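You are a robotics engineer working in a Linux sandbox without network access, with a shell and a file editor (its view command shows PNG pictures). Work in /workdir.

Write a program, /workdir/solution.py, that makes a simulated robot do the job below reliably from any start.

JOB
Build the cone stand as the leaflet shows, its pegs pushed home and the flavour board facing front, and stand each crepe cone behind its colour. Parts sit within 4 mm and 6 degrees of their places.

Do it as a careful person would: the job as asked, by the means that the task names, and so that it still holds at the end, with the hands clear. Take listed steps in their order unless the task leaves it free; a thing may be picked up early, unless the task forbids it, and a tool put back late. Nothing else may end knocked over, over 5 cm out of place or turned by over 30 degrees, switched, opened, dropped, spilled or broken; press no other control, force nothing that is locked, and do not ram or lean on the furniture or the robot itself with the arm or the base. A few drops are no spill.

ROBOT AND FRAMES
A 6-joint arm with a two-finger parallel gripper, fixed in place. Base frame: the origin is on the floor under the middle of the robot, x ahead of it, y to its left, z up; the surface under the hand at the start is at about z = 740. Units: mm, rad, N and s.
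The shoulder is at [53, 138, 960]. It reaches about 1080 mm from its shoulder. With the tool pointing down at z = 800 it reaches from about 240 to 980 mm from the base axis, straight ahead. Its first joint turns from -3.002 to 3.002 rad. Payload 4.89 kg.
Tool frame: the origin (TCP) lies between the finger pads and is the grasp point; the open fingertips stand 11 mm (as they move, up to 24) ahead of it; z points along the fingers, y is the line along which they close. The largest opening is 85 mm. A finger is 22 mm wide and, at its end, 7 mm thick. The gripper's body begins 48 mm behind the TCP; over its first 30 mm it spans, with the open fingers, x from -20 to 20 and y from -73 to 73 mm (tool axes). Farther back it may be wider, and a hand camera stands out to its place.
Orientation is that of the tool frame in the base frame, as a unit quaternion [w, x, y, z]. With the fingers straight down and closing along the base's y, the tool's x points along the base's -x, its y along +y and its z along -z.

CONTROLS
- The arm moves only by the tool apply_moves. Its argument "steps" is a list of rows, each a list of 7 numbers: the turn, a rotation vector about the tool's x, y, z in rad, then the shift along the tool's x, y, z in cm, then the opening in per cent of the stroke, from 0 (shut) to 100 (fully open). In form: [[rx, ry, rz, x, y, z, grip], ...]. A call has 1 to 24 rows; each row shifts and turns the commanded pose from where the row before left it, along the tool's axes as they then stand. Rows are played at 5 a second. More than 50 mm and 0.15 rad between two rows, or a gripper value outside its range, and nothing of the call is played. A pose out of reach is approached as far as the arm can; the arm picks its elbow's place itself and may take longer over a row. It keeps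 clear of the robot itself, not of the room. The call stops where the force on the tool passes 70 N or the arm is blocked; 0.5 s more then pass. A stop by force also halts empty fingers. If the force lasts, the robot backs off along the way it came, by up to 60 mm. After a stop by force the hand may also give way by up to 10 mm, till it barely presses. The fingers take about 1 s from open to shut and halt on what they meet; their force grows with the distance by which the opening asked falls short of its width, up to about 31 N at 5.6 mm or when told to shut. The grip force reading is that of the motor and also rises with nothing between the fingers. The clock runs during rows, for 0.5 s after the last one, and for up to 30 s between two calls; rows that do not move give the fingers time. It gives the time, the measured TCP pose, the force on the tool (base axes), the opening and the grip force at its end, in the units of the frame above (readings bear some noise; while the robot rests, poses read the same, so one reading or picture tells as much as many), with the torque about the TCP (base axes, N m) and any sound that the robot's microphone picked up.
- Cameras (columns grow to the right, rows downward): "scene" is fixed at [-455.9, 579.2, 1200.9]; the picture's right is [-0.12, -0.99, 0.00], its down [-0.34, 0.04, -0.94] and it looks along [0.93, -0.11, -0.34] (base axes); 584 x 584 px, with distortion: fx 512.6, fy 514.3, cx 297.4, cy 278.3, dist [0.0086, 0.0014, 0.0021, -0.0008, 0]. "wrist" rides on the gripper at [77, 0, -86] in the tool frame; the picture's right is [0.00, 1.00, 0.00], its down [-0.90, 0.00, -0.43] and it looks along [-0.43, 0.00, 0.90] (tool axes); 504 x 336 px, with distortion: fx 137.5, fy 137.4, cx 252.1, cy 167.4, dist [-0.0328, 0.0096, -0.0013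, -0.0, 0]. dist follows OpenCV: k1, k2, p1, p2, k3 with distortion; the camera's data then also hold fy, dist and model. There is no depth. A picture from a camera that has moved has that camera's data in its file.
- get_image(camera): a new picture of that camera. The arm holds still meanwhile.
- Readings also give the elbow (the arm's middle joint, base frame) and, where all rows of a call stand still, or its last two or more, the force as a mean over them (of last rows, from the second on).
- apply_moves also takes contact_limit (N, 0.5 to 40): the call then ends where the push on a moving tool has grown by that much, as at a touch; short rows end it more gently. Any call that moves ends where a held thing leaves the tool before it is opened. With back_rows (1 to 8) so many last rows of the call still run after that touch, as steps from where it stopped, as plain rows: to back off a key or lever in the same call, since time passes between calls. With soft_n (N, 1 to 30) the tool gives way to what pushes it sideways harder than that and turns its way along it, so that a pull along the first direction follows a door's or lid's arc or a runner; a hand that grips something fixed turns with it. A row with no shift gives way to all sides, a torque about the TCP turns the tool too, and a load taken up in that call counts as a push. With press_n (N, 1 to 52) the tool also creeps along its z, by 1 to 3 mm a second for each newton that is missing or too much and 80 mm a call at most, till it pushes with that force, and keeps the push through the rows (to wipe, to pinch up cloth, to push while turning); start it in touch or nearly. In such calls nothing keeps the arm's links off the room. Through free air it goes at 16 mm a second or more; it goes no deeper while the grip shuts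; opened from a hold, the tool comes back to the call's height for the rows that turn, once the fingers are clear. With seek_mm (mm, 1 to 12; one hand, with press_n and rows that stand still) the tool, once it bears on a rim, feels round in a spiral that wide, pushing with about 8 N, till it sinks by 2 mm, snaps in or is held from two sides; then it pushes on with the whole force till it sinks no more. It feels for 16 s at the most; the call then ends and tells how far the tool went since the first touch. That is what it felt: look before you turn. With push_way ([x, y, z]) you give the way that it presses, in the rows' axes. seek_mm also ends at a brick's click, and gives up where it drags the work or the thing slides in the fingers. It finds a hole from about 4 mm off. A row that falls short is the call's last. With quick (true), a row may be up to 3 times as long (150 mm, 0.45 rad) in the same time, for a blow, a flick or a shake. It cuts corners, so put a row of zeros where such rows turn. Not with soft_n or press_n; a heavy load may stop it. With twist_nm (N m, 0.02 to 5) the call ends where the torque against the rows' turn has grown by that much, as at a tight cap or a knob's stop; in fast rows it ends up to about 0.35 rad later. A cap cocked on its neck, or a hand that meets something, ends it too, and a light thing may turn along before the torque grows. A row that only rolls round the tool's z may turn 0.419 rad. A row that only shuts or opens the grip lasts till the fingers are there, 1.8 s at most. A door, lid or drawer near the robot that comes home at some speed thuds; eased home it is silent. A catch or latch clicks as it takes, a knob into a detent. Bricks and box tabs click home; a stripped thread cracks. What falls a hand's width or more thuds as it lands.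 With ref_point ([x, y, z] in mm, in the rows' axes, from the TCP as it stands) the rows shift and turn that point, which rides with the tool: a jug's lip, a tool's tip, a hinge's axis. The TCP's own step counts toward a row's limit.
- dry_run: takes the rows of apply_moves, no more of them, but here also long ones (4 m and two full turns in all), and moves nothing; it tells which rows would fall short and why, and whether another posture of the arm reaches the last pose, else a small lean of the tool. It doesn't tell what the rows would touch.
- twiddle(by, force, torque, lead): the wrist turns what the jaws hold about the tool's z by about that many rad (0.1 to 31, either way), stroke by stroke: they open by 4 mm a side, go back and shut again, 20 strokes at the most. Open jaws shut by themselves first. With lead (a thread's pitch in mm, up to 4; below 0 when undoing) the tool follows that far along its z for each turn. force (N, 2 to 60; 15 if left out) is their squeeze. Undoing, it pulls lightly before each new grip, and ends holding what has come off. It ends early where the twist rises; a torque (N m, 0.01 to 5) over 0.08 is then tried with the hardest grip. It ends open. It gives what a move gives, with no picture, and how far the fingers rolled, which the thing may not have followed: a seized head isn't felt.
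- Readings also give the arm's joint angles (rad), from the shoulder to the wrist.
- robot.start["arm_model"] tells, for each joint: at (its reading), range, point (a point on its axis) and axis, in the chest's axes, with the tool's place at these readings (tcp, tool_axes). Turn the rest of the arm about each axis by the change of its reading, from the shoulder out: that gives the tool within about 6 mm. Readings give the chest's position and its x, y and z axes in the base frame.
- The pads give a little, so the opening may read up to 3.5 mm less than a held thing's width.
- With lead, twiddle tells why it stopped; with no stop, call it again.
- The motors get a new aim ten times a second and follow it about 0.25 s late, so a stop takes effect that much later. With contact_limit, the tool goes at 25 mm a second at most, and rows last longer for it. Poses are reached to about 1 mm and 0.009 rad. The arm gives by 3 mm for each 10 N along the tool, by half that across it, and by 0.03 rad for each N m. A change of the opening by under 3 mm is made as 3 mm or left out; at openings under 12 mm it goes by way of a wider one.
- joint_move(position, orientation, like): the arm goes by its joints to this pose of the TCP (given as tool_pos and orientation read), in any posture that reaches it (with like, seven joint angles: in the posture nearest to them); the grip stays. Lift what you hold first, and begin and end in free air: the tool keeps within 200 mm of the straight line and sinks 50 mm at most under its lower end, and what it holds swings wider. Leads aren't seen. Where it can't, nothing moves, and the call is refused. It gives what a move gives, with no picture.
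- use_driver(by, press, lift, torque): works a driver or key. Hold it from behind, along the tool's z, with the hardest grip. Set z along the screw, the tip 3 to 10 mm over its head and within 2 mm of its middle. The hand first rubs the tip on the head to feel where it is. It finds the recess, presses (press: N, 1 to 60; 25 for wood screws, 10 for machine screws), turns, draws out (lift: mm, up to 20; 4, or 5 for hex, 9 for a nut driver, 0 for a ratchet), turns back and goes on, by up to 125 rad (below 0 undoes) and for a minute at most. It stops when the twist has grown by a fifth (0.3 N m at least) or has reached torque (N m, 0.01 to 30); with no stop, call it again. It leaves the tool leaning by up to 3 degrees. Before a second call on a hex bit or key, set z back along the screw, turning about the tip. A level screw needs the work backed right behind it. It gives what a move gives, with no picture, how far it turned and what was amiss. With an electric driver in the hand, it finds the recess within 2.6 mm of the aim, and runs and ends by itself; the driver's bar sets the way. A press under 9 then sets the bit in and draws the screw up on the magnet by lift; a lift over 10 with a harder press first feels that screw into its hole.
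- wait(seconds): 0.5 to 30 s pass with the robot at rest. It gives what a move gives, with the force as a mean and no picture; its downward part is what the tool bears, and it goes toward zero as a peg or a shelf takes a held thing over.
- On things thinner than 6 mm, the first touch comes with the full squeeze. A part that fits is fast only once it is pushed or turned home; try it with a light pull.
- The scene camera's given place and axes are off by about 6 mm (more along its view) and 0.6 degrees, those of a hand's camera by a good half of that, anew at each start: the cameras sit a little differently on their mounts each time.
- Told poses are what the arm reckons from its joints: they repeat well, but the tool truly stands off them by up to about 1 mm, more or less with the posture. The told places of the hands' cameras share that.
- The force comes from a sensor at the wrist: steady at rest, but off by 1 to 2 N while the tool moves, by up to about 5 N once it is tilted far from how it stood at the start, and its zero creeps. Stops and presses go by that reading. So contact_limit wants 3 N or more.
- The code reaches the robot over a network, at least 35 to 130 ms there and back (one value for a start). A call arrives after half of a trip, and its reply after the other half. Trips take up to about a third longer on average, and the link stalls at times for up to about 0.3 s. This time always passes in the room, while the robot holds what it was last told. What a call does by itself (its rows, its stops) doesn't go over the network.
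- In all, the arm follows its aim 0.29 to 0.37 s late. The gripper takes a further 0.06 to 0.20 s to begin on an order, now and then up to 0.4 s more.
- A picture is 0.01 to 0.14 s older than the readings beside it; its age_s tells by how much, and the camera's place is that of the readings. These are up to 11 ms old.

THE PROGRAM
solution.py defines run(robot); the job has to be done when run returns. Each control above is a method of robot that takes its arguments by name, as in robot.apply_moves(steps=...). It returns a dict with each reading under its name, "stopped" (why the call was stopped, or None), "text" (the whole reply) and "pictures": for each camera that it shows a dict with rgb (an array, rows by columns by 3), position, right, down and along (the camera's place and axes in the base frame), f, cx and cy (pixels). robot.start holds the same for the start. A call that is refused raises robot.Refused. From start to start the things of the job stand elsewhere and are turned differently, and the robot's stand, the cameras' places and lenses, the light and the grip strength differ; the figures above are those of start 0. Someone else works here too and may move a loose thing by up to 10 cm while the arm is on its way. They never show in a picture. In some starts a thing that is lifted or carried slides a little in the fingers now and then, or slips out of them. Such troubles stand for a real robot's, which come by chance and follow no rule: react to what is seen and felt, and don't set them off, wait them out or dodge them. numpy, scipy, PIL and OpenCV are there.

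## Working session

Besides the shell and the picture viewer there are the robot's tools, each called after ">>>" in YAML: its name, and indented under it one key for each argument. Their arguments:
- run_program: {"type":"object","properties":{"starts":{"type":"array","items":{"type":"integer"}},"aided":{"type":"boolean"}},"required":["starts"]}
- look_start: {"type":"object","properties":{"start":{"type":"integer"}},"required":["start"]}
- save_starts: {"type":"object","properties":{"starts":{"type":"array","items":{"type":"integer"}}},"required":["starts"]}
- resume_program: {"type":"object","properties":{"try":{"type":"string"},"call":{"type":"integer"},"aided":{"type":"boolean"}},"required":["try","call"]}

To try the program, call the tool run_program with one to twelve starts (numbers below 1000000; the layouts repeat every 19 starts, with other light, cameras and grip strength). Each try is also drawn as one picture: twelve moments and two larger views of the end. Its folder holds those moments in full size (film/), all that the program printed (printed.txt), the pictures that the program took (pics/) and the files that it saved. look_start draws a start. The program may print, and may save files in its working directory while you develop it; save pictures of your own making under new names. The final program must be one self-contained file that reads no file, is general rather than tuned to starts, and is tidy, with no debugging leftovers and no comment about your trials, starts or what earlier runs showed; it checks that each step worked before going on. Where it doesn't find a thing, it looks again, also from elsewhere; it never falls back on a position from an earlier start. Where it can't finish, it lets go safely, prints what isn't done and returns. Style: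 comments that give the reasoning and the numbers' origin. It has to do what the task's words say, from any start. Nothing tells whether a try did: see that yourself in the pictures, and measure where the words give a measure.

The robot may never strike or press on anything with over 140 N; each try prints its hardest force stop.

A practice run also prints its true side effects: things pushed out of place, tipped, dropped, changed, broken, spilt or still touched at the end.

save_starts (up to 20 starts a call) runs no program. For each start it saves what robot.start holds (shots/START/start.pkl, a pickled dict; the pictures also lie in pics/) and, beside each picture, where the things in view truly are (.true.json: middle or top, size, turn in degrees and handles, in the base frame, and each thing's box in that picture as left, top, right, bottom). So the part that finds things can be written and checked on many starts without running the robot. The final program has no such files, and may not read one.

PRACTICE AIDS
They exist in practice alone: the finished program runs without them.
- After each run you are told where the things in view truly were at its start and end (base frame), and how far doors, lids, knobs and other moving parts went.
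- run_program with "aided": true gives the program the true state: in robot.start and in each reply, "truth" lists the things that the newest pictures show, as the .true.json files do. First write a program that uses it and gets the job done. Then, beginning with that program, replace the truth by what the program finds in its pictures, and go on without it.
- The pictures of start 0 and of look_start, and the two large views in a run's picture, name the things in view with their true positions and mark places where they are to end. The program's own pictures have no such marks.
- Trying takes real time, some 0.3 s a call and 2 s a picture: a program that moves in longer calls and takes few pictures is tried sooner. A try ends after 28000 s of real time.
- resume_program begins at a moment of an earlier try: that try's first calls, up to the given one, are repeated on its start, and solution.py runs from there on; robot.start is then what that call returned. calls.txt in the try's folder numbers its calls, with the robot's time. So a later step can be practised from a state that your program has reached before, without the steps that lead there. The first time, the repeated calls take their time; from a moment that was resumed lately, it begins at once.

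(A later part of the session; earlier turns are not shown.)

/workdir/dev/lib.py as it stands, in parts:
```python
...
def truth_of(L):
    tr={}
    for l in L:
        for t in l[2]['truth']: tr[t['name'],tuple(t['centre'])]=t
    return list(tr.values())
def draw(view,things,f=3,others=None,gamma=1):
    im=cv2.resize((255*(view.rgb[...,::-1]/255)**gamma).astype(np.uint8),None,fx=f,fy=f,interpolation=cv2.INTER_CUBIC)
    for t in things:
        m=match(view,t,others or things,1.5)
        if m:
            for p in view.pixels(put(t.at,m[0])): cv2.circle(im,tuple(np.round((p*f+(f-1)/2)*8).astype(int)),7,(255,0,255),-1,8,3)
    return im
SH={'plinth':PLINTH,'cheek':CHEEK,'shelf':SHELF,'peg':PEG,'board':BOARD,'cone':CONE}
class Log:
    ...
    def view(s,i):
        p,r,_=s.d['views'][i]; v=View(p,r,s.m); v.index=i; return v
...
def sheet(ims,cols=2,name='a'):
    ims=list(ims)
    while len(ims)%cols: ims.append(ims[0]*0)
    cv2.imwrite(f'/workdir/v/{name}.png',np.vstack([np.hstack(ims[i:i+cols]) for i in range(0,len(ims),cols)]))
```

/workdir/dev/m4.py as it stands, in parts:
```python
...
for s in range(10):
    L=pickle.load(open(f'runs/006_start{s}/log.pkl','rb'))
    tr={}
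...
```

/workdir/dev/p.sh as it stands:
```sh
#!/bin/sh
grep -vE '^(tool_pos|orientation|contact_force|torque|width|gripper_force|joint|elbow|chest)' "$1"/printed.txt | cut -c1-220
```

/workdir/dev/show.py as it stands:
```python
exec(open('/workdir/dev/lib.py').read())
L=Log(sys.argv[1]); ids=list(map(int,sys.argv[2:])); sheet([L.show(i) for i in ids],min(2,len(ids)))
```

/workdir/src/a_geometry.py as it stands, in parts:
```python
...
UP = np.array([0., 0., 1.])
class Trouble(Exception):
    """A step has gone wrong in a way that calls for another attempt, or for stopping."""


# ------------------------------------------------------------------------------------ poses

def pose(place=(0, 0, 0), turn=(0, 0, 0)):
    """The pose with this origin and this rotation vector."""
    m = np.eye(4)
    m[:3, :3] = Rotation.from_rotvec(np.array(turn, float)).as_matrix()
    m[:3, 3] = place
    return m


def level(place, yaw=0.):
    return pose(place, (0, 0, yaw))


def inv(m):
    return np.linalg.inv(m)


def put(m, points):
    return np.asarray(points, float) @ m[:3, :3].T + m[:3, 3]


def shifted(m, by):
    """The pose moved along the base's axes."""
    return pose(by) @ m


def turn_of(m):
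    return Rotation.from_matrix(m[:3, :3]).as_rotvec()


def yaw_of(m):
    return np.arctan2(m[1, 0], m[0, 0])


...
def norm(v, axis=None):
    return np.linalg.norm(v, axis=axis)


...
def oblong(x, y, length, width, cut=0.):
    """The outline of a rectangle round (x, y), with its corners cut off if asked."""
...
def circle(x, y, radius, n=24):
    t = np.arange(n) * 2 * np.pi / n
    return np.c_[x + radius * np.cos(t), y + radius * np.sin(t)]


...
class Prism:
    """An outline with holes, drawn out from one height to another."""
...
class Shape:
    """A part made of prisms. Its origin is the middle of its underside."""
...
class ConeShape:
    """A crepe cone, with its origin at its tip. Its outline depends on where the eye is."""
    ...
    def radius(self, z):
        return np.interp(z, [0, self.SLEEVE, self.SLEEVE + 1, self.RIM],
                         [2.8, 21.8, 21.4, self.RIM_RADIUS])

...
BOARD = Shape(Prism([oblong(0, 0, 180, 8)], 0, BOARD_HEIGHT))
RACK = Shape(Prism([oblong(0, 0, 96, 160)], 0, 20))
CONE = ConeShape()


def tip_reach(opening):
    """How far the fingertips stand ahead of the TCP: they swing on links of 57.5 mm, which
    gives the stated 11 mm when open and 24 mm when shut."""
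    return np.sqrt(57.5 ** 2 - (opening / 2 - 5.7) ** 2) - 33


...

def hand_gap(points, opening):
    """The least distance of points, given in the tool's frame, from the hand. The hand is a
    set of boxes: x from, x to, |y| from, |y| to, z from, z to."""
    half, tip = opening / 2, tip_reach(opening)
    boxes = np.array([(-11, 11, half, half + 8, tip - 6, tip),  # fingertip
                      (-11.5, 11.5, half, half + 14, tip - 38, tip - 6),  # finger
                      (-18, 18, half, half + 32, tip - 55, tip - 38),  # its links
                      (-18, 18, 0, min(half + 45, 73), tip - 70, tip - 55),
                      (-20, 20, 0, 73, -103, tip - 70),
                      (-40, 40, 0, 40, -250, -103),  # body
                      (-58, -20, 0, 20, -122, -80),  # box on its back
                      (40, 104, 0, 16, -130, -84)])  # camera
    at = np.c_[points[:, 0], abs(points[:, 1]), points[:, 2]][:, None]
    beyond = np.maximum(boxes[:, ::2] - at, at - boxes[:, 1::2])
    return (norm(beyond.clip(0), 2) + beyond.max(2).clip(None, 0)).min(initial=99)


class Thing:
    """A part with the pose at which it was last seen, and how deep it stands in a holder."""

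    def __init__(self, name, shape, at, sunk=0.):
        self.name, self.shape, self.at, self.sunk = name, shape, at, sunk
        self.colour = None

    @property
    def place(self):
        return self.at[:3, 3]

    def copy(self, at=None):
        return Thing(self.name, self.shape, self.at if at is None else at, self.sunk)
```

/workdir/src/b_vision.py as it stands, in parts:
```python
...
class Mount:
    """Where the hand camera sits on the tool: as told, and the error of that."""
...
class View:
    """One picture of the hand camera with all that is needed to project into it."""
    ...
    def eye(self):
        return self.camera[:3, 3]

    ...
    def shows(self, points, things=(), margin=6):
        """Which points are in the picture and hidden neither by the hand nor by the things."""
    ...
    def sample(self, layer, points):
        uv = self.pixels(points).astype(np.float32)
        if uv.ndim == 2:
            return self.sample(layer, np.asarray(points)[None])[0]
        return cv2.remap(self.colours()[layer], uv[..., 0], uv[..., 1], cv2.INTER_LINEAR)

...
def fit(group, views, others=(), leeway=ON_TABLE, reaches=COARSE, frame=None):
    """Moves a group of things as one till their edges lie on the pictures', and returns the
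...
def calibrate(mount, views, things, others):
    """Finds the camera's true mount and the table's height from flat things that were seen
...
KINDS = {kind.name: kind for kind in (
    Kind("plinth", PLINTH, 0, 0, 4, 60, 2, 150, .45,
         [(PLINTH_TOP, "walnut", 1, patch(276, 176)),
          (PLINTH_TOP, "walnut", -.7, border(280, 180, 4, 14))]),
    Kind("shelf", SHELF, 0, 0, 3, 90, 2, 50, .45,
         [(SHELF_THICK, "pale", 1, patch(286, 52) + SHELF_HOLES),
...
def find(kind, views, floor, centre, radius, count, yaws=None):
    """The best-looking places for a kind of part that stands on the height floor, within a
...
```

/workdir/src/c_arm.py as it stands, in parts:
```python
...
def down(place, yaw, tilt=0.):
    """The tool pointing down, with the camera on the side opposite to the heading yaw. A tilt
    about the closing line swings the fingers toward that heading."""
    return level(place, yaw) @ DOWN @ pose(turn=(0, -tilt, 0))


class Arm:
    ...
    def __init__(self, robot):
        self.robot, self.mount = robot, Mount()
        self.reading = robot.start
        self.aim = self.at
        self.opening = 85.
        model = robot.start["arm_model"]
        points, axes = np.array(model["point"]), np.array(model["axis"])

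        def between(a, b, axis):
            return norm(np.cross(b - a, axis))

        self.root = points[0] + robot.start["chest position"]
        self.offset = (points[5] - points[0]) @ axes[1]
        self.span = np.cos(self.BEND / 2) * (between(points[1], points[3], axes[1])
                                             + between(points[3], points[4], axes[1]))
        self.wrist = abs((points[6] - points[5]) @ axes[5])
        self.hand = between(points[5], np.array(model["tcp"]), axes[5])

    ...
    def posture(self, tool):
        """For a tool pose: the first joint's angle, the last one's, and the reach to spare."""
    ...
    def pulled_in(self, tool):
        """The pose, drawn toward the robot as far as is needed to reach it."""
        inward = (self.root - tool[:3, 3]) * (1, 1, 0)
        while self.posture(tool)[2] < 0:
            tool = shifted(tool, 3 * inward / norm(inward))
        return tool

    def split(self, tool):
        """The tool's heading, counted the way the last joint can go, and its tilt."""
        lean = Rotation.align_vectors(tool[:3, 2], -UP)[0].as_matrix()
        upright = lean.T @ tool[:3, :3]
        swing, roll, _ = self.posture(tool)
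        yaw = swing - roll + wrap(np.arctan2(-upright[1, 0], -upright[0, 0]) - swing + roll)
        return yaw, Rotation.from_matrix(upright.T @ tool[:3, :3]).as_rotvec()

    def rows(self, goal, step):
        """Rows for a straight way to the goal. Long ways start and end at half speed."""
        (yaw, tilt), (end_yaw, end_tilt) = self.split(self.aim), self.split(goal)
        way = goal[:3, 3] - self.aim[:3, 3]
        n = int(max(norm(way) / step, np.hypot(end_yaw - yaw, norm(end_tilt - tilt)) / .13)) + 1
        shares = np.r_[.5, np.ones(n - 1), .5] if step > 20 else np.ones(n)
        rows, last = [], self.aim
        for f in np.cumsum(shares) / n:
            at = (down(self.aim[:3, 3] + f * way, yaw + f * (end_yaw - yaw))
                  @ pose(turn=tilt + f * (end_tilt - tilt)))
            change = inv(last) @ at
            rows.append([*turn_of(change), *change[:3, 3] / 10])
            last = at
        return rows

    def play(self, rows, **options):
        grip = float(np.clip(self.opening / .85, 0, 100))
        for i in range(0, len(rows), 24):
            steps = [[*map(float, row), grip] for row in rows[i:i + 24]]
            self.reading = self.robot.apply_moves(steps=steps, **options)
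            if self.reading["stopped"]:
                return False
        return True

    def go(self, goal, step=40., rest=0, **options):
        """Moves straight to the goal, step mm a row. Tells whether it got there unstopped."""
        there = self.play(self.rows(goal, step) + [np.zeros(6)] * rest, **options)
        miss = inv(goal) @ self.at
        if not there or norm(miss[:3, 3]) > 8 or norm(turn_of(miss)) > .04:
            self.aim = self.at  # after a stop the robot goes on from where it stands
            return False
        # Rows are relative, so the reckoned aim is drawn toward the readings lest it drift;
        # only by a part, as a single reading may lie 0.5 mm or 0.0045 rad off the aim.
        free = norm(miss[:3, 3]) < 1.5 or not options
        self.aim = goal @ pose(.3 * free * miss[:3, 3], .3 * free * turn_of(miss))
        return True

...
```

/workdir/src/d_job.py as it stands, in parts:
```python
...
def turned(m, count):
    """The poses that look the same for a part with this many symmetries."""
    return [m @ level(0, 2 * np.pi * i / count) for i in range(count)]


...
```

```bash
cd /workdir; dev/p.sh runs/013_start5 | head -150
```

```text
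  #0 t=5  #1 t=9  #2 t=12  #3 t=16  #4 t=19  #5 t=24  #6 t=28  #7 t=34  #8 t=40  #9 t=46  #10 t=52calibration [0.61, 0.9]

== point 0 cheek call 36
   plan cheek 0.9
  #11 t=90   spot cheek [0.68 0.69] [-0.3 -1.1  0. ]
  #12 t=92   spot cheek [0.65 0.24] [-0.4  0.2  0. ]
   gripped 8.7 33.5 [ 0.  -0.1  0.8]
   lifted 8.7 [ 0.3  0.2 -1.6]
  #13 t=101   held 0.53 0 [-0.28 -0.33 -1.25] [ 0.     0.046 -0.   ] [-32.468  -0.349 112.937]
  #14 t=108   held 0.46 0 [-0.35 -0.01  0.34] [-0.  0.  0.] [-32.791  -0.348 113.286]
   stand 0.89 [ 0.04  0.67 -0.14] [ 0.     0.    -0.002]
  #15 t=110   held 0.46 0 [0.37 0.02 0.23] [0.    0.013 0.   ] [-31.079  -0.328 113.945]
   stand 0.91 [ 0.08 -0.37  0.4 ] [0.    0.    0.001]
   centred [ 0.213 -0.426 -0.788] [ 0.01   0.02  -0.008]
   poke False -5.8 -0.05 [-1.2  0.6 -1.3] [-0.59 -0.5   0.15]
  #16 t=128   held 0.58 1 [-4.17  0.    3.03] [ 0.     0.094 -0.   ] [-25.537  -0.347 119.446]
   stand 0.94 [-0.06  0.27 -0.13] [0.    0.    0.002]
  #17 t=130   held 0.54 1 [0.11 0.07 1.02] [-0.     0.054  0.   ] [-19.58   -0.266 121.692]
   stand 0.89 [-0.09 -0.71  0.24] [ 0.     0.    -0.003]
  #18 t=132   held 0.59 2 [ 0.48  0.02 -1.86] [ 0.    -0.046  0.   ] [-24.101  -0.248 118.825]
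   stand 0.9 [ 0.35 -0.31  0.04] [ 0.     0.    -0.001]
  #19 t=134   held 0.66 0 [ 1.85 -0.1  -3.52] [ 0.     0.023 -0.   ] [-19.803  -0.347 115.826]
   stand 0.89 [-0.11  0.15 -0.15] [ 0.  0. -0.]
   centred [ 0.103 -0.112  0.229] [ 0.001 -0.001  0.002]
   poke True -12.2 0.15 [-0.9  2.1 -1. ] [0.01 0.19 0.02]
  #20 t=148   held 0.55 0 [ 0.14  0.05 -0.77] [-0.     0.012  0.   ] [-18.459  -0.285 115.283]
   stand 0.94 [-0.28  0.19 -0.1 ] [0.    0.    0.001]
  #21 t=150   held 0.59 0 [ 0.54  0.02 -1.09] [ 0.     0.003 -0.   ] [-17.638  -0.274 114.239]
   stand 0.9 [ 0.35 -0.23  0.24] [ 0.     0.    -0.001]
   centred [-0.815  0.197  0.422] [-0.007 -0.001 -0.   ]
   poke False -9.1 -0.28 [-1.2  1.2  0.2] [ 0.07 -0.29 -0.04]
  #22 t=169   held 0.62 0 [0.01 0.01 0.81] [ 0.     0.021 -0.   ] [-15.52   -0.273 115.386]
   stand 0.94 [-0.27  0.33 -0.26] [ 0.  0. -0.]
  #23 t=171   held 0.69 1 [ 0.83 -0.02 -1.27] [-0.     0.036 -0.   ] [-10.985  -0.294 114.602]
   stand 0.9 [ 0.32 -0.46  0.25] [0. 0. 0.]
   centred [ 0.038 -0.012  1.313] [-0.002 -0.002  0.001]
   poke False -0.2 -0.26 [-0.6  2.   0.8] [ 0.12 -0.23  0.  ]
  #24 t=189   held 0.59 0 [-0.82  0.12  1.08] [-0.    -0.012  0.   ] [-13.018  -0.156 115.546]
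   stand 0.93 [-0.11  0.33 -0.26] [0.    0.    0.001]
  #25 t=191   held 0.58 3 [-1.17 -0.13  4.84] [ 0.     0.048 -0.   ] [ -9.181  -0.315 120.892]
   stand 0.9 [-0.   -0.21  0.23] [ 0.     0.    -0.001]
  #26 t=193   held 0.6 0 [ 0.15  0.07 -0.03] [-0.     0.016  0.   ] [ -7.284  -0.234 120.992]
   stand 0.86 [ 0.18 -0.33  0.1 ] [ 0.     0.    -0.001]
   centred [ 0.149 -0.345  0.014] [-0.     0.    -0.001]
   poke True -12.1 0.09 [-1.5  1.5 -1. ] [-0.1   0.04  0.02]
   wall [-1.388 -1.385 17.276] [ 0.098 -0.001 -0.001] [ 0.6  0.8 -1.9] [-0.32 -0.37 -0.13]
   poke False 0.5 0.03 [-1.5  1.8 -2. ] [ 0.11  0.12 -0.01]
   in [-1.528 -1.12  14.604] [ 0.036 -0.    -0.001]
   poke False -8.3 -0.18 [-0.6  1.2 -0.4] [ 0.11 -0.14  0.07]
   after [-1.179  0.306  5.813] [0.026 0.001 0.001] [-0.6  1.2 -0.4] [-0.1  -0.39 -0.07]
  #27 t=217   stand 0.75 [-0.12  0.02 -0.62] [0.    0.    0.001]
   placed 0.41 [-1.69  2.92 -0.73] [0.018 0.018 0.017]

== point 1 cheek call 126
   plan cheek 0.0
  #28 t=223   spot cheek [0.75] [0.5 1.4 0. ]
  #29 t=225   spot cheek [0.67] [0.  0.5 0. ]
   gripped 8.7 33.9 [-0.2  1.  -0.5]
   lifted 8.7 [ 0.6  0.7 -1.6]
  #30 t=234   held 0.8 2 [ 0.51 -0.48 -1.37] [ 0.    -0.037 -0.   ] [-40.462  -0.469 108.981]
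  #31 t=240   held 0.75 0 [0.22 0.05 0.13] [0.    0.005 0.   ] [-39.786  -0.428 109.304]
   stand 0.57 [-0.24  1.48 -0.1 ] [ 0.     0.    -0.008]
  #32 t=243   held 0.81 0 [ 0.47 -0.17 -0.54] [ 0.     0.019 -0.   ] [-37.415  -0.606 109.519]
   stand 0.54 [0.01 0.3  0.22] [0.    0.    0.007]
   centred [ 0.234 -0.702 -0.229] [-0.003  0.002 -0.001]
   poke True -11.6 0.02 [ 0.5  1.1 -0.7] [-0.04  0.    0.02]
   wall [ 0.258 -1.189 17.689] [ 0.098 -0.004  0.001] [-0.3  1.3 -1.4] [-0.08  0.03 -0.02]
   poke True -3.4 -0.17 [ 1.7  1.1 -0.4] [ 0.16 -0.09  0.04]
   in [-0.447 -1.492 10.417] [ 0.004 -0.001  0.   ]
   poke False -8.3 0.22 [0.5 1.3 0.7] [-0.22  0.11  0.  ]
   after [-0.498 -1.138  2.091] [0.004 0.004 0.   ] [0.5 1.3 0.7] [-0.14  0.05  0.02]
  #33 t=266   stand 0.62 [ 0.88 -0.21  1.26] [0.    0.    0.006]
   placed 0.76 [-0.47  0.58  0.23] [ 0.006  0.007 -0.007]

== point 2 shelf call 157
   plan shelf 0.0
  #34 t=274   spot shelf [0.92 0.92] [ 0.9 -1.1  0. ]
  #35 t=276   spot shelf [0.86] [0.4 0.2 0. ]
   gripped 56.0 33.7 [0.3 0.5 0.4]
Not done: a move was cut short (stopped in row 3: the held thing left the tool; the commanded pose is now the measured one)
cpu 43
```

View /workdir/start0/pics/000_scene.png

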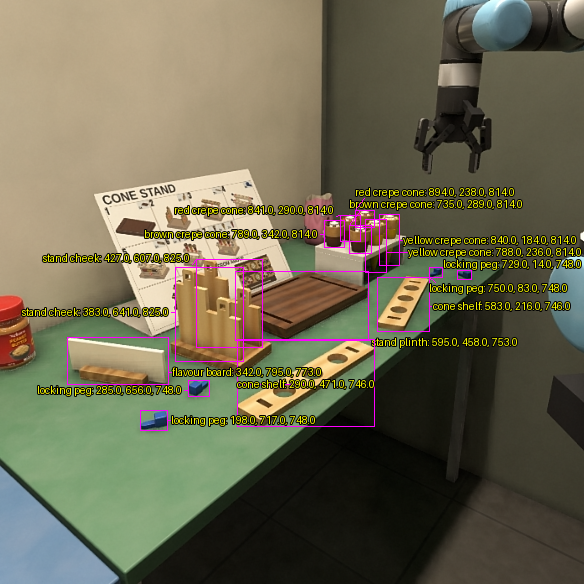

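```bash
cd /workdir; python3 dev/show.py 013_start5 12 13 15 19 23 27
```

```text
(no output)
```

View /workdir/v/a.png

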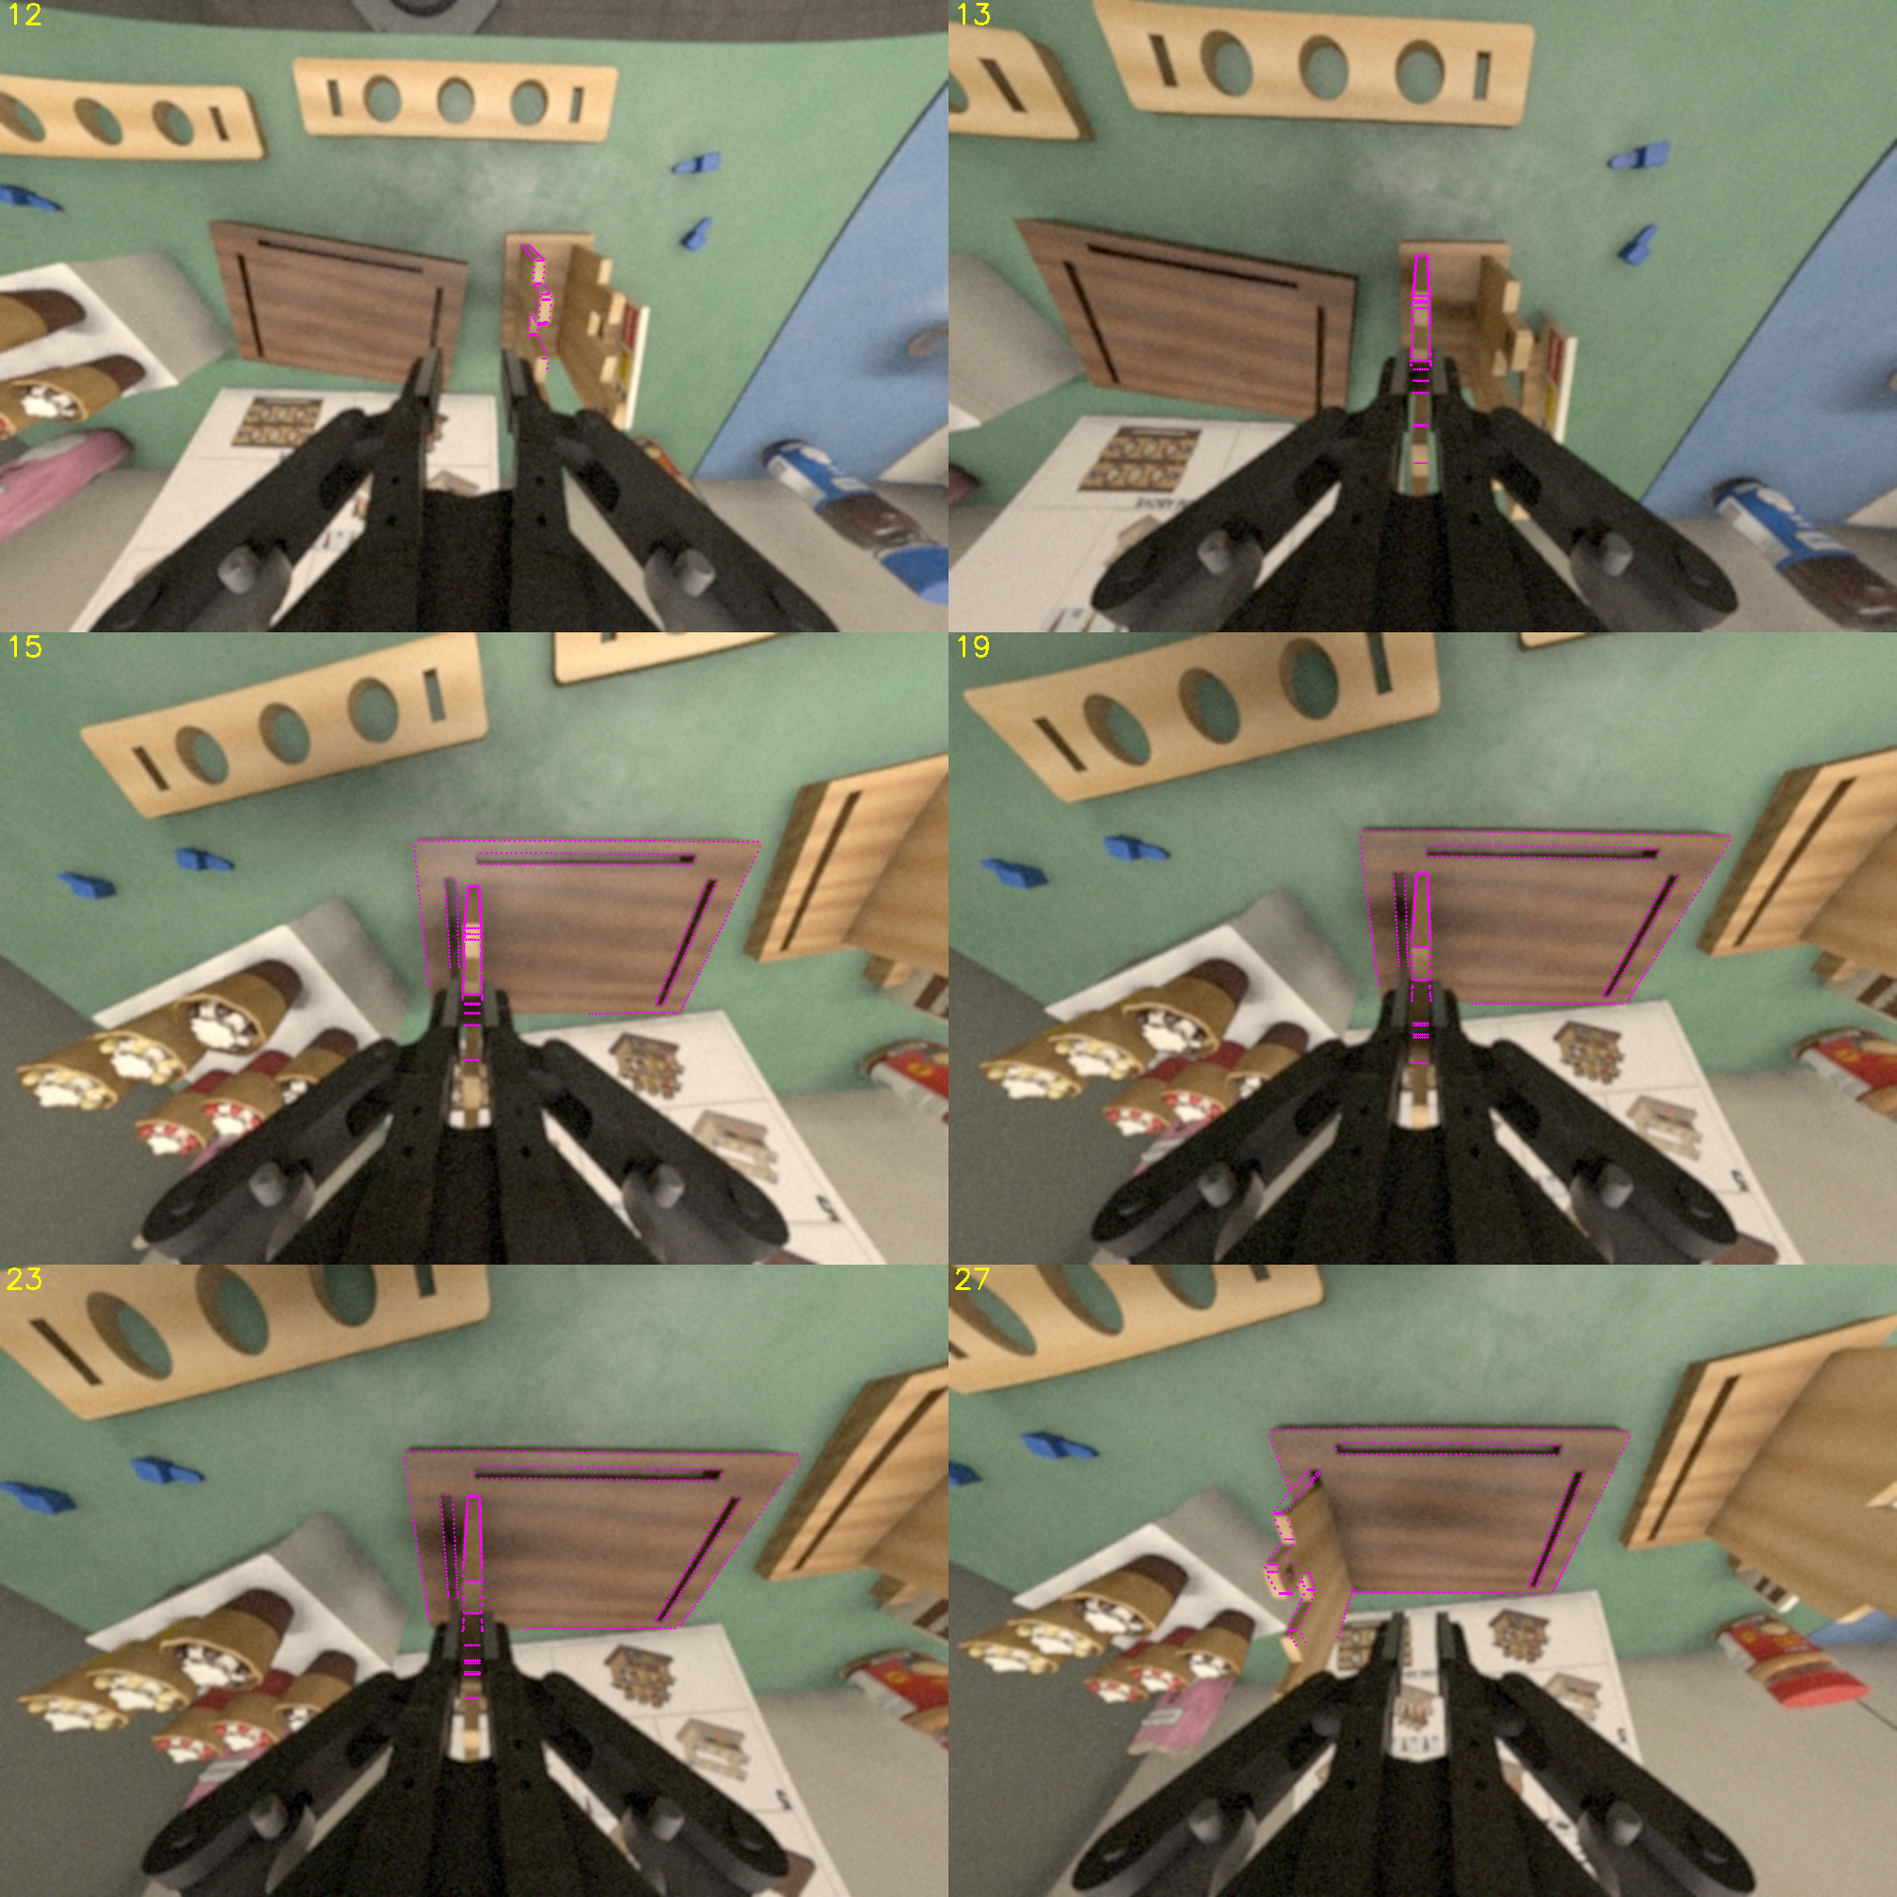

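```bash
cd /workdir; ls shots/0 shots/0/pics; python3 - <<'E'
import json,glob,numpy as np,cv2
ims=[]
for s in range(19):
    T={}
    for f in glob.glob(f'shots/{s}/**/*.true.json',recursive=True):
        d=json.load(open(f))
        d=d if isinstance(d,list) else d.get('things',d)
        for t in d: T[t['name'],tuple(t.get('centre',t.get('top',[0])))]=t
    if s==0: print(list(T.values())[0], {k[0] for k in T})
    im=np.full((330,330,3),255,np.uint8)
    for (n,c),t in T.items():
        sz=t['size']; a=t.get('turn_deg',t.get('turn',0))
        job=any(w in n for w in('cone','stand','peg','board'))
        b=cv2.boxPoints(((c[0],c[1]),(sz[0],sz[1]),a if a else 0))
        p=np.c_[(1100-b[:,1])/4,(1150-b[:,0])/4].astype(np.int32)
        cv2.polylines(im,[p],True,(0,0,0) if job else (0,0,255),1)
    cv2.putText(im,str(s),(5,20),0,.7,(255,0,0),2); cv2.circle(im,(275,287),4,(255,0,0),-1); im[0]=0; im[:,0]=0
    ims.append(im)
ims.append(ims[0]*0)
cv2.imwrite('v/a.png',np.vstack([np.hstack(ims[i:i+5]) for i in range(0,20,5)]))
E
```

```text
shots/0:
pics
start.pkl

shots/0/pics:
000_scene.json
000_scene.png
000_scene.true.json
000_wrist.json
000_wrist.png
000_wrist.true.json
{'name': 'stand plinth', 'centre': [595.0, 458.0, 753.0], 'size': [280.0, 180.0, 26.0], 'yaw': 132.0, 'tilt': 0, 'foot_top_z': [740.0, 766.0], 'box': [235, 271, 368, 340]} {'flavour board', 'locking peg', 'stand plinth', 'yellow crepe cone', 'cone shelf', 'brown crepe cone', 'stand cheek', 'red crepe cone'}
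```

View /workdir/v/a.png

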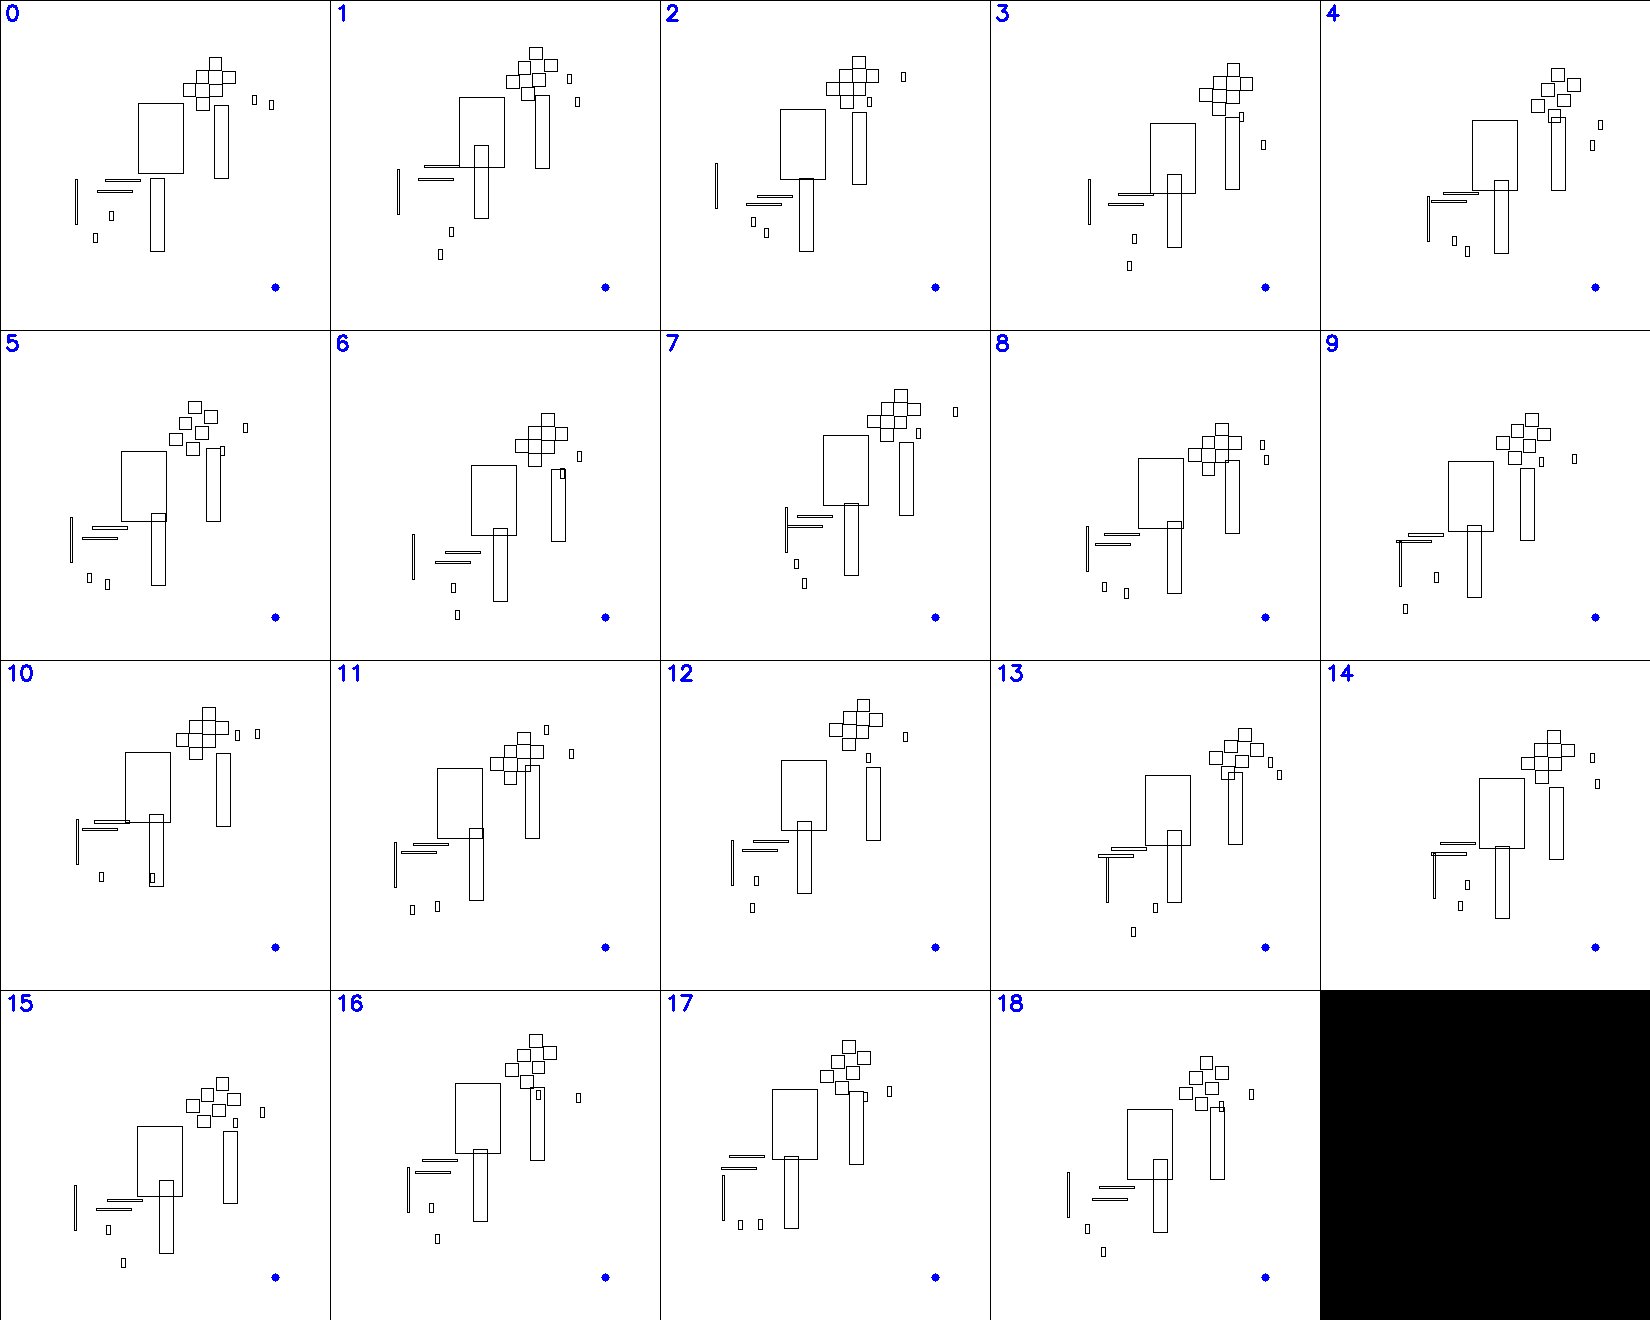

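```bash
cd /workdir; cat dev/t1.py dev/t2.py; python3 - <<'E'
import pickle
L=pickle.load(open('runs/006_start0/log.pkl','rb'))
print(type(L),len(L),[type(x) for x in L[0]], L[0][0] if isinstance(L[0][0],str) else list(L[0][0].keys()))
for l in L: print(l[1]['tool_pos'] if 'tool_pos' in l[1] else l[1].keys(), l[2].get('tool_pos'))
E
```

```text
exec(open('/workdir/dev/lib.py').read())
N={'plinth':1,'shelf':2,'cheek':2,'board':1,'peg':4,'cone':6}
def kn(n): return 'shelf' if 'shelf' in n else n.split()[-1]
for s in map(int,sys.argv[2:]):
    L=pickle.load(open(glob.glob(f'runs/{sys.argv[1]}_start{s}/log.pkl')[0],'rb')); tr=truth_of(L); m=Mount()
    V=[View(l[2]['pictures']['wrist'],l[1],m) for l in L if l[0]=='survey']; C=[View(l[2]['pictures']['wrist'],l[1],m) for l in L if l[0]=='cal']
    t0=time.time(); F={k:find(KINDS[k],V,740,np.array([480,400]),620,N[k]) for k in('plinth','shelf')}
    pl=F['plinth'][0][1]; sh=[t for _,t in F['shelf']]
    a=Thing('p',PLINTH,pl.at); b=Thing('p',PLINTH,pl.at@level(0,np.pi)); qa,qb=fit(a,C[1:2]),fit(b,C[1:2]); pl.at=(a if qa>qb else b).at
    dz=calibrate(m,C+V[1:3],[pl]+sh,[])
    print(s,'flip',round(qa,2),round(qb,2),'he',m.error[:3,3],turn_of(m.error)*1000,'dz %.2f'%dz,np.array([agreement(pl,[v]) for v in C]),pl.place,np.degrees(yaw_of(pl.at)).round(1))
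    for v in V+C: v.layers=None
    for k in N:
        t1=time.time(); f=find(KINDS[k],V,740,np.array([480,400]),620,N[k]+1); out=[]
        for sc,t in f:
            T=min([x for x in tr if kn(x['name'])==k],key=lambda x:norm(t.place[:2]-x['centre'][:2]))
            dy=np.degrees(wrap(yaw_of(t.at)-np.radians(T['yaw']))); 
            if k in('plinth','shelf','board'): dy=(dy+90)%180-90
            out.append('%.2f/%.0f/%.0f'%(sc,norm(t.place[:2]-T['centre'][:2]),dy if k!='cone' else 0))
        print('   ',k,' '.join(out),'%.0fs'%(time.time()-t1),end=';')
    print()
exec(open('/workdir/dev/lib.py').read())
ims=[]
for run,ids in (('008',(13,14,15,16,19)),('009',(13,14,15,16,17,21))):
  L=Log(run); nominal=inv(HANDLING['cheek'].grips[0][1])
  for i in ids:
    v=L.view(i); tr=[t for t in L.d['views'][i][2] if 'cheek' in t['name']]; T=min(tr,key=lambda t:norm(np.array(t['centre'])-v.tool[:3,3]))
    res=[]
    for dz in (0,3,6):
      for r in (0,.04,.08):
        t=Thing('cheek',CHEEK,v.tool@pose((0,0,dz+12),(0,r,0))@pose((0,0,-12))@nominal)
        q=fit([t],[v],[],(4,.4,4,.002,.04,.002),(3,2,1.5,1.5),frame=v.tool); h=inv(v.tool)@t.at
        res.append((q,h[0,3],h[1,3],h[2,3],h[0,2],t))
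    res.sort(key=lambda r:-r[0]); t=res[0][-1]
    print(run,i,'err',put(t.at,[0,0,81])-T['centre'],'tilt',T['tilt'],'|',*['%.2f:(%.1f %.2f %.1f %.3f)'%r[:5] for r in res[:4]])
    if (run,i) in (('008',13),('008',19),('009',14),('009',21)): ims+=[draw(v,k,6,[t],gamma=.6)[80*6:235*6,232*6:272*6] for k in ([],[t])]
sheet(ims,8)
<class 'list'> 11 [<class 'str'>, <class 'dict'>, <class 'dict'>] survey
[640.0, -0.1, 1100.2] None
[543.2, 253.5, 1100.1] None
[385.1, 459.9, 1099.7] None
[164.8, 618.1, 1099.3] None
[259.4, 714.3, 1099.0] None
[534.6, 481.3, 1099.7] None
[753.2, 201.4, 1100.4] None
[753.2, 201.4, 1100.4] None
[600.6, 408.3, 990.0] None
[639.6, 479.8, 990.0] None
[559.8, 492.8, 990.3] None
```

```bash
cd /workdir; cat > dev/t3.py <<'E'
exec(open('/workdir/dev/lib.py').read())
def load(s):
    L=pickle.load(open(glob.glob(f'runs/006_start{s}/log.pkl')[0],'rb')); tr=truth_of(L); m=Mount()
    V=[View(l[2]['pictures']['wrist'],l[1],m) for l in L if l[0]=='survey']; C=[View(l[2]['pictures']['wrist'],l[1],m) for l in L if l[0]=='cal']
    pl=find(KINDS['plinth'],V,740,np.array([480,400]),620,1)[0][1]
    T=[pl.copy(a) for a in turned(pl.at,2)]; pl=T[int(np.argmax([fit([t],C[1:2]) for t in T]))]
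    sh=[t for _,t in find(KINDS['shelf'],V,740,np.array([480,400]),620,2)]
    calibrate(m,C+V[1:3],[pl]+sh,[])
    for v in V+C: v.layers=None
    return V,C,pl,tr
def tint(views,pts,things):
    s=np.vstack([v.sample('tint',pts)[v.shows(pts,things)] for v in views]); return (np.median(s,0) if len(s) else np.zeros(3)),len(s)
if __name__=='__main__':
  for s in map(int,sys.argv[1:]):
    V,C,pl,tr=load(s); mid=np.array([480,400])
    cones=[t for _,t in find(KINDS['cone'],V,740,mid,620,6)]
    q=[fit([t],V+C,cones,(6,6,2,0,0,0)) for t in cones]
    out=[]
    for t,qq in zip(cones,q):
        T=min(tr,key=lambda x:norm(t.place[:2]-x['centre'][:2]))
        pts=put(t.at,np.vstack([np.c_[circle(0,0,CONE.radius(z)+.5),np.full(24,z)] for z in (78,86,94)]))
        c,n=tint(V+C,pts,cones); out.append((T['name'][:3],c.round(2),n,round(qq,2),(t.place[:2]-T['centre'][:2]).round(1),round(t.place[2],1)))
    for o in sorted(out,key=lambda o:o[0]): print(s,*o)
    b=find(KINDS['board'],V,740,mid,620,1)[0][1]; ch=[t for _,t in find(KINDS['cheek'],V,740,mid,620,2)]; qb=fit([b],V+C,ch)
    for side in (-1,1):
        print('   board',round(qb,2),side,*[tint(V+C,put(b.at,[(x+dx,side*4.5,z) for dx in(-14,-7,0,7,14) for z in (33,39,45)]),[b]+ch) for x in (-58,0,58)])
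E
python3 dev/t3.py 0 2 3 5 7
```

```text
0 bro [ 0.42  0.   -0.69] 230 0.78 [-0.3  0.6] 743.4
0 bro [ 0.44 -0.02 -0.74] 234 0.79 [-0.6  1.3] 743.4
0 red [ 0.61  0.05 -0.68] 129 0.8 [-2.7  1.1] 744.6
0 red [ 0.58  0.01 -0.65] 171 0.78 [-0.6  0.8] 743.6
0 yel [ 0.38 -0.11 -0.16] 77 0.73 [-1.9  1.5] 744.4
0 yel [ 0.4 -0.2 -0.3] 164 0.75 [-0.7  1.1] 743.3
   board 0.77 -1 (array([ 0.68, -0.19, -0.46], dtype=float32), 66) (array([ 0.49, -1.16, -0.28], dtype=float32), 46) (array([ 0.43, -0.15, -0.64], dtype=float32), 45)
   board 0.77 1 (array([0.26, 0.08, 0.15], dtype=float32), 30) (array([0.28, 0.1 , 0.16], dtype=float32), 30) (array([0.21, 0.1 , 0.24], dtype=float32), 30)
2 bro [ 0.45  0.01 -0.68] 224 0.79 [-2.7  0.6] 744.5
2 bro [ 0.42  0.03 -0.66] 221 0.77 [-3.   0.6] 745.0
2 red [ 0.63 -0.   -0.63] 160 0.79 [-4.6  0.7] 745.8
2 red [ 0.61 -0.01 -0.6 ] 163 0.79 [-3.3  0.3] 744.9
2 yel [ 0.39 -0.12 -0.25] 136 0.72 [-3.7  0.7] 745.4
2 yel [ 0.4  -0.16 -0.34] 176 0.73 [-3.2 -0.2] 745.2
   board 0.91 -1 (array([ 0.59, -0.03, -0.28], dtype=float32), 74) (array([ 0.5 , -1.28, -0.19], dtype=float32), 90) (array([ 0.38,  0.01, -0.33], dtype=float32), 75)
   board 0.91 1 (array([0., 0., 0.]), 0) (array([0., 0., 0.]), 0) (array([0., 0., 0.]), 0)
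3 bro [ 0.38  0.06 -0.39] 244 0.68 [-1.3  0.2] 745.2
3 bro [ 0.39  0.05 -0.58] 196 0.72 [-1.1  0.6] 745.1
3 red [ 0.48  0.09 -0.33] 125 0.7 [-2.2  0.4] 746.5
3 red [ 0.46  0.09 -0.21] 123 0.69 [-2.3  0.8] 746.1
3 yel [ 0.38 -0.03 -0.09] 132 0.61 [-2.5  0.6] 746.7
3 yel [ 0.36 -0.05 -0.17] 116 0.61 [-2.   0.9] 746.1
   board 0.83 -1 (array([ 0.69, -0.02, -0.42], dtype=float32), 76) (array([ 0.49, -0.84, -0.19], dtype=float32), 78) (array([ 0.41, -0.02, -0.56], dtype=float32), 105)
   board 0.83 1 (array([0., 0., 0.]), 0) (array([0., 0., 0.]), 0) (array([0., 0., 0.]), 0)
5 bro [ 0.4   0.07 -0.43] 226 0.69 [ 2.2 -0.7] 741.6
5 bro [ 0.38  0.08 -0.44] 246 0.69 [ 1.3 -0.6] 742.1
5 red [ 0.44  0.1  -0.27] 135 0.7 [ 1.4 -0.7] 741.5
5 red [ 0.49  0.09 -0.32] 145 0.63 [ 1.6 -1.2] 741.3
5 yel [ 0.39 -0.08 -0.23] 148 0.62 [ 1.2 -1.2] 742.7
5 yel [ 0.38 -0.09 -0.27] 164 0.64 [ 1.3 -1. ] 742.7
   board 0.89 -1 (array([ 0.44, -0.05, -0.23], dtype=float32), 59) (array([ 0.39, -0.11,  0.05], dtype=float32), 51) (array([ 0.38, -0.01, -0.41], dtype=float32), 73)
   board 0.89 1 (array([0., 0., 0.]), 0) (array([0., 0., 0.]), 0) (array([0., 0., 0.]), 0)
7 bro [ 0.44  0.03 -0.66] 231 0.78 [-2.5 -1. ] 745.6
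7 bro [ 0.44  0.01 -0.68] 194 0.75 [-1.7 -0.4] 745.4
7 red [ 0.54  0.06 -0.53] 115 0.79 [-1.9 -0.9] 746.1
7 red [ 0.52  0.08 -0.37] 98 0.72 [-2.4 -0. ] 746.0
7 yel [ 0.39 -0.09 -0.14] 120 0.72 [-1.9 -0.7] 746.0
7 yel [ 0.4  -0.13 -0.28] 113 0.65 [-2.5  0.7] 745.6
   board 0.91 -1 (array([ 0.77, -0.12, -0.83], dtype=float32), 32) (array([ 0.57, -0.62, -0.66], dtype=float32), 18) (array([ 0.45, -0.1 , -0.74], dtype=float32), 61)
   board 0.91 1 (array([ 0.26,  0.01, -0.05], dtype=float32), 30) (array([ 0.29, -0.  , -0.08], dtype=float32), 30) (array([ 0.27, -0.  , -0.11], dtype=float32), 30)
```

```bash
cd /workdir; mkdir -p old; cp src/d_job.py old/d_job_013.py; python3 - <<'E'
import re
p='src/a_geometry.py'; s=open(p).read()
a=s.index('def hand_gap('); b=s.index('class Thing:')
s=s[:a]+'''def hand_boxes(opening):
    """The room that the hand takes up, as boxes in the tool's frame that are mirrored in y:
    x from, x to, y from, y to, z from, z to."""
    half, tip = opening / 2, tip_reach(opening)
    return np.array([(-11, 11, half, half + 8, tip - 6, tip),  # fingertip
                     (-11.5, 11.5, half, half + 14, tip - 38, tip - 6),  # finger
                     (-18, 18, half, half + 32, tip - 55, tip - 38),  # its links
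                     (-18, 18, 0, min(half + 45, 73), tip - 70, tip - 55),
                     (-20, 20, 0, 73, -103, tip - 70),
                     (-40, 40, 0, 40, -250, -103),  # body
                     (-58, -20, 0, 20, -122, -80),  # box on its back
                     (40, 104, 0, 16, -130, -84)])  # camera


def hand_gap(points, opening):
    """The least distance of points, given in the tool's frame, from the hand."""
    boxes = hand_boxes(opening)
    at = np.c_[points[:, 0], abs(points[:, 1]), points[:, 2]][:, None]
    beyond = np.maximum(boxes[:, ::2] - at, at - boxes[:, 1::2])
    return (norm(beyond.clip(0), 2) + beyond.max(2).clip(None, 0)).min(initial=99)


def hand_points(opening):
    """Points all through the hand, its corners among them, in the tool's frame."""
    half = np.array([point for box in hand_boxes(opening) for point in itertools.product(
        *np.linspace(box[::2], box[1::2], 3).T)])
    return np.vstack([half, half * (1, -1, 1)])


'''+s[b:]
s=s.replace('''RACK = Shape(Prism([oblong(0, 0, 96, 160)], 0, 20))
CONE = ConeShape()
''','''CONE = ConeShape()
RACK = Shape(Prism([oblong(0, 0, 96, 160)], 0, 20))
HOLDER = Shape(Prism([oblong(0, 0, 120, 40)], 0, 20))
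TRAY = Shape(Prism([oblong(0, 0, 230, 150)], 0, 70))
LEAFLET = Shape(Prism([oblong(0, 150, 420, 300)], -2, 0, pose(turn=(1.06, 0, 0))), step=8.)
''')
s=s.replace('''    """A step has gone wrong in a way that calls for another attempt, or for stopping."""
''','''    """A step has gone wrong in a way that calls for another attempt, or for stopping."""


class Dropped(Trouble):
    """The part has slipped out of the fingers."""
''')
open(p,'w').write(s)
p='src/c_arm.py'; s=open(p).read()
s=s.replace('''        while self.posture(tool)[2] < 0:
            tool = shifted(tool, 3 * inward / norm(inward))
        return tool
''','''        for _ in range(200):
            if self.posture(tool)[2] > 0:
                break
            tool = shifted(tool, 3 * inward / norm(inward))
        return tool
''')
s=s.replace('''            if self.reading["stopped"]:
                return False
''','''            if self.reading["stopped"]:
                self.aim = self.at  # after a stop the robot goes on from where it stands
                if "left the tool" in self.reading["stopped"]:
                    raise Dropped("the part slipped out of the fingers")
                return False
''')
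s=s.replace('''            self.aim = self.at  # after a stop the robot goes on from where it stands
            return False
        # Rows''','''            self.aim = self.at
            return False
        # Rows''')
s=s.replace('''    def rows(self, goal, step):
        """Rows for a straight way to the goal. Long ways start and end at half speed."""
        (yaw, tilt), (end_yaw, end_tilt) = self.split(self.aim), self.split(goal)
        way = goal[:3, 3] - self.aim[:3, 3]
        n = int(max(norm(way) / step, np.hypot(end_yaw - yaw, norm(end_tilt - tilt)) / .13)) + 1
        shares = np.r_[.5, np.ones(n - 1), .5] if step > 20 else np.ones(n)
        rows, last = [], self.aim
        for f in np.cumsum(shares) / n:
            at = (down(self.aim[:3, 3] + f * way, yaw + f * (end_yaw - yaw))
                  @ pose(turn=tilt + f * (end_tilt - tilt)))
            change = inv(last) @ at
            rows.append([*turn_of(change), *change[:3, 3] / 10])
            last = at
        return rows
''','''    def way(self, goal, step):
        """Poses along the straight way to the goal. Long ways start and end at half speed."""
        (yaw, tilt), (end_yaw, end_tilt) = self.split(self.aim), self.split(goal)
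        line = goal[:3, 3] - self.aim[:3, 3]
        n = int(max(norm(line) / step, np.hypot(end_yaw - yaw, norm(end_tilt - tilt)) / .13)) + 1
        shares = np.r_[0, .5, np.ones(n - 1), .5] if step > 20 else np.r_[0, np.ones(n)]
        return [down(self.aim[:3, 3] + f * line, yaw + f * (end_yaw - yaw))
                @ pose(turn=tilt + f * (end_tilt - tilt)) for f in np.cumsum(shares) / n]
''')
s=s.replace('''        there = self.play(self.rows(goal, step) + [np.zeros(6)] * rest, **options)
''','''        way = self.way(goal, step)
        changes = [inv(last) @ at for last, at in zip(way, way[1:])] + [np.eye(4)] * rest
        there = self.play([[*turn_of(c), *c[:3, 3] / 10] for c in changes], **options)
''')
open(p,'w').write(s)
E
python3 dev/show.py 013_start8 9 10 >/dev/null; python3 - <<'E'
exec(open('/workdir/dev/lib.py').read())
L=Log('013_start8'); P=L.d['points'][0]['job']
th=[Thing(x[1]['name'],SH[x[1]['name']],x[1]['at']) for x in P['loose']]; pl=P['plinth'][1]['at']
b=[t for t in th if t.name=='board'][0]; ch=[t for t in th if t.name=='cheek']; co=np.array([t.place for t in th if t.name=='cone'])
u,s,vt=np.linalg.svd(co-co.mean(0)); z=lambda m:shifted(m,(740-m[2,3])*UP)
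F=[Thing('h',HOLDER,z(b.at)),Thing('r',RACK,z(level((ch[0].place+ch[1].place)/2,yaw_of(ch[0].at)))),Thing('t',TRAY,z(level(co.mean(0),np.arctan2(vt[0,1],vt[0,0])))),Thing('l',LEAFLET,pl@pose((0,117,0)))]
sheet([draw(L.view(i),F,3)[150:850,300:1250] for i in (0,3,5,2)],2)
E
```

```text
(no output)
```

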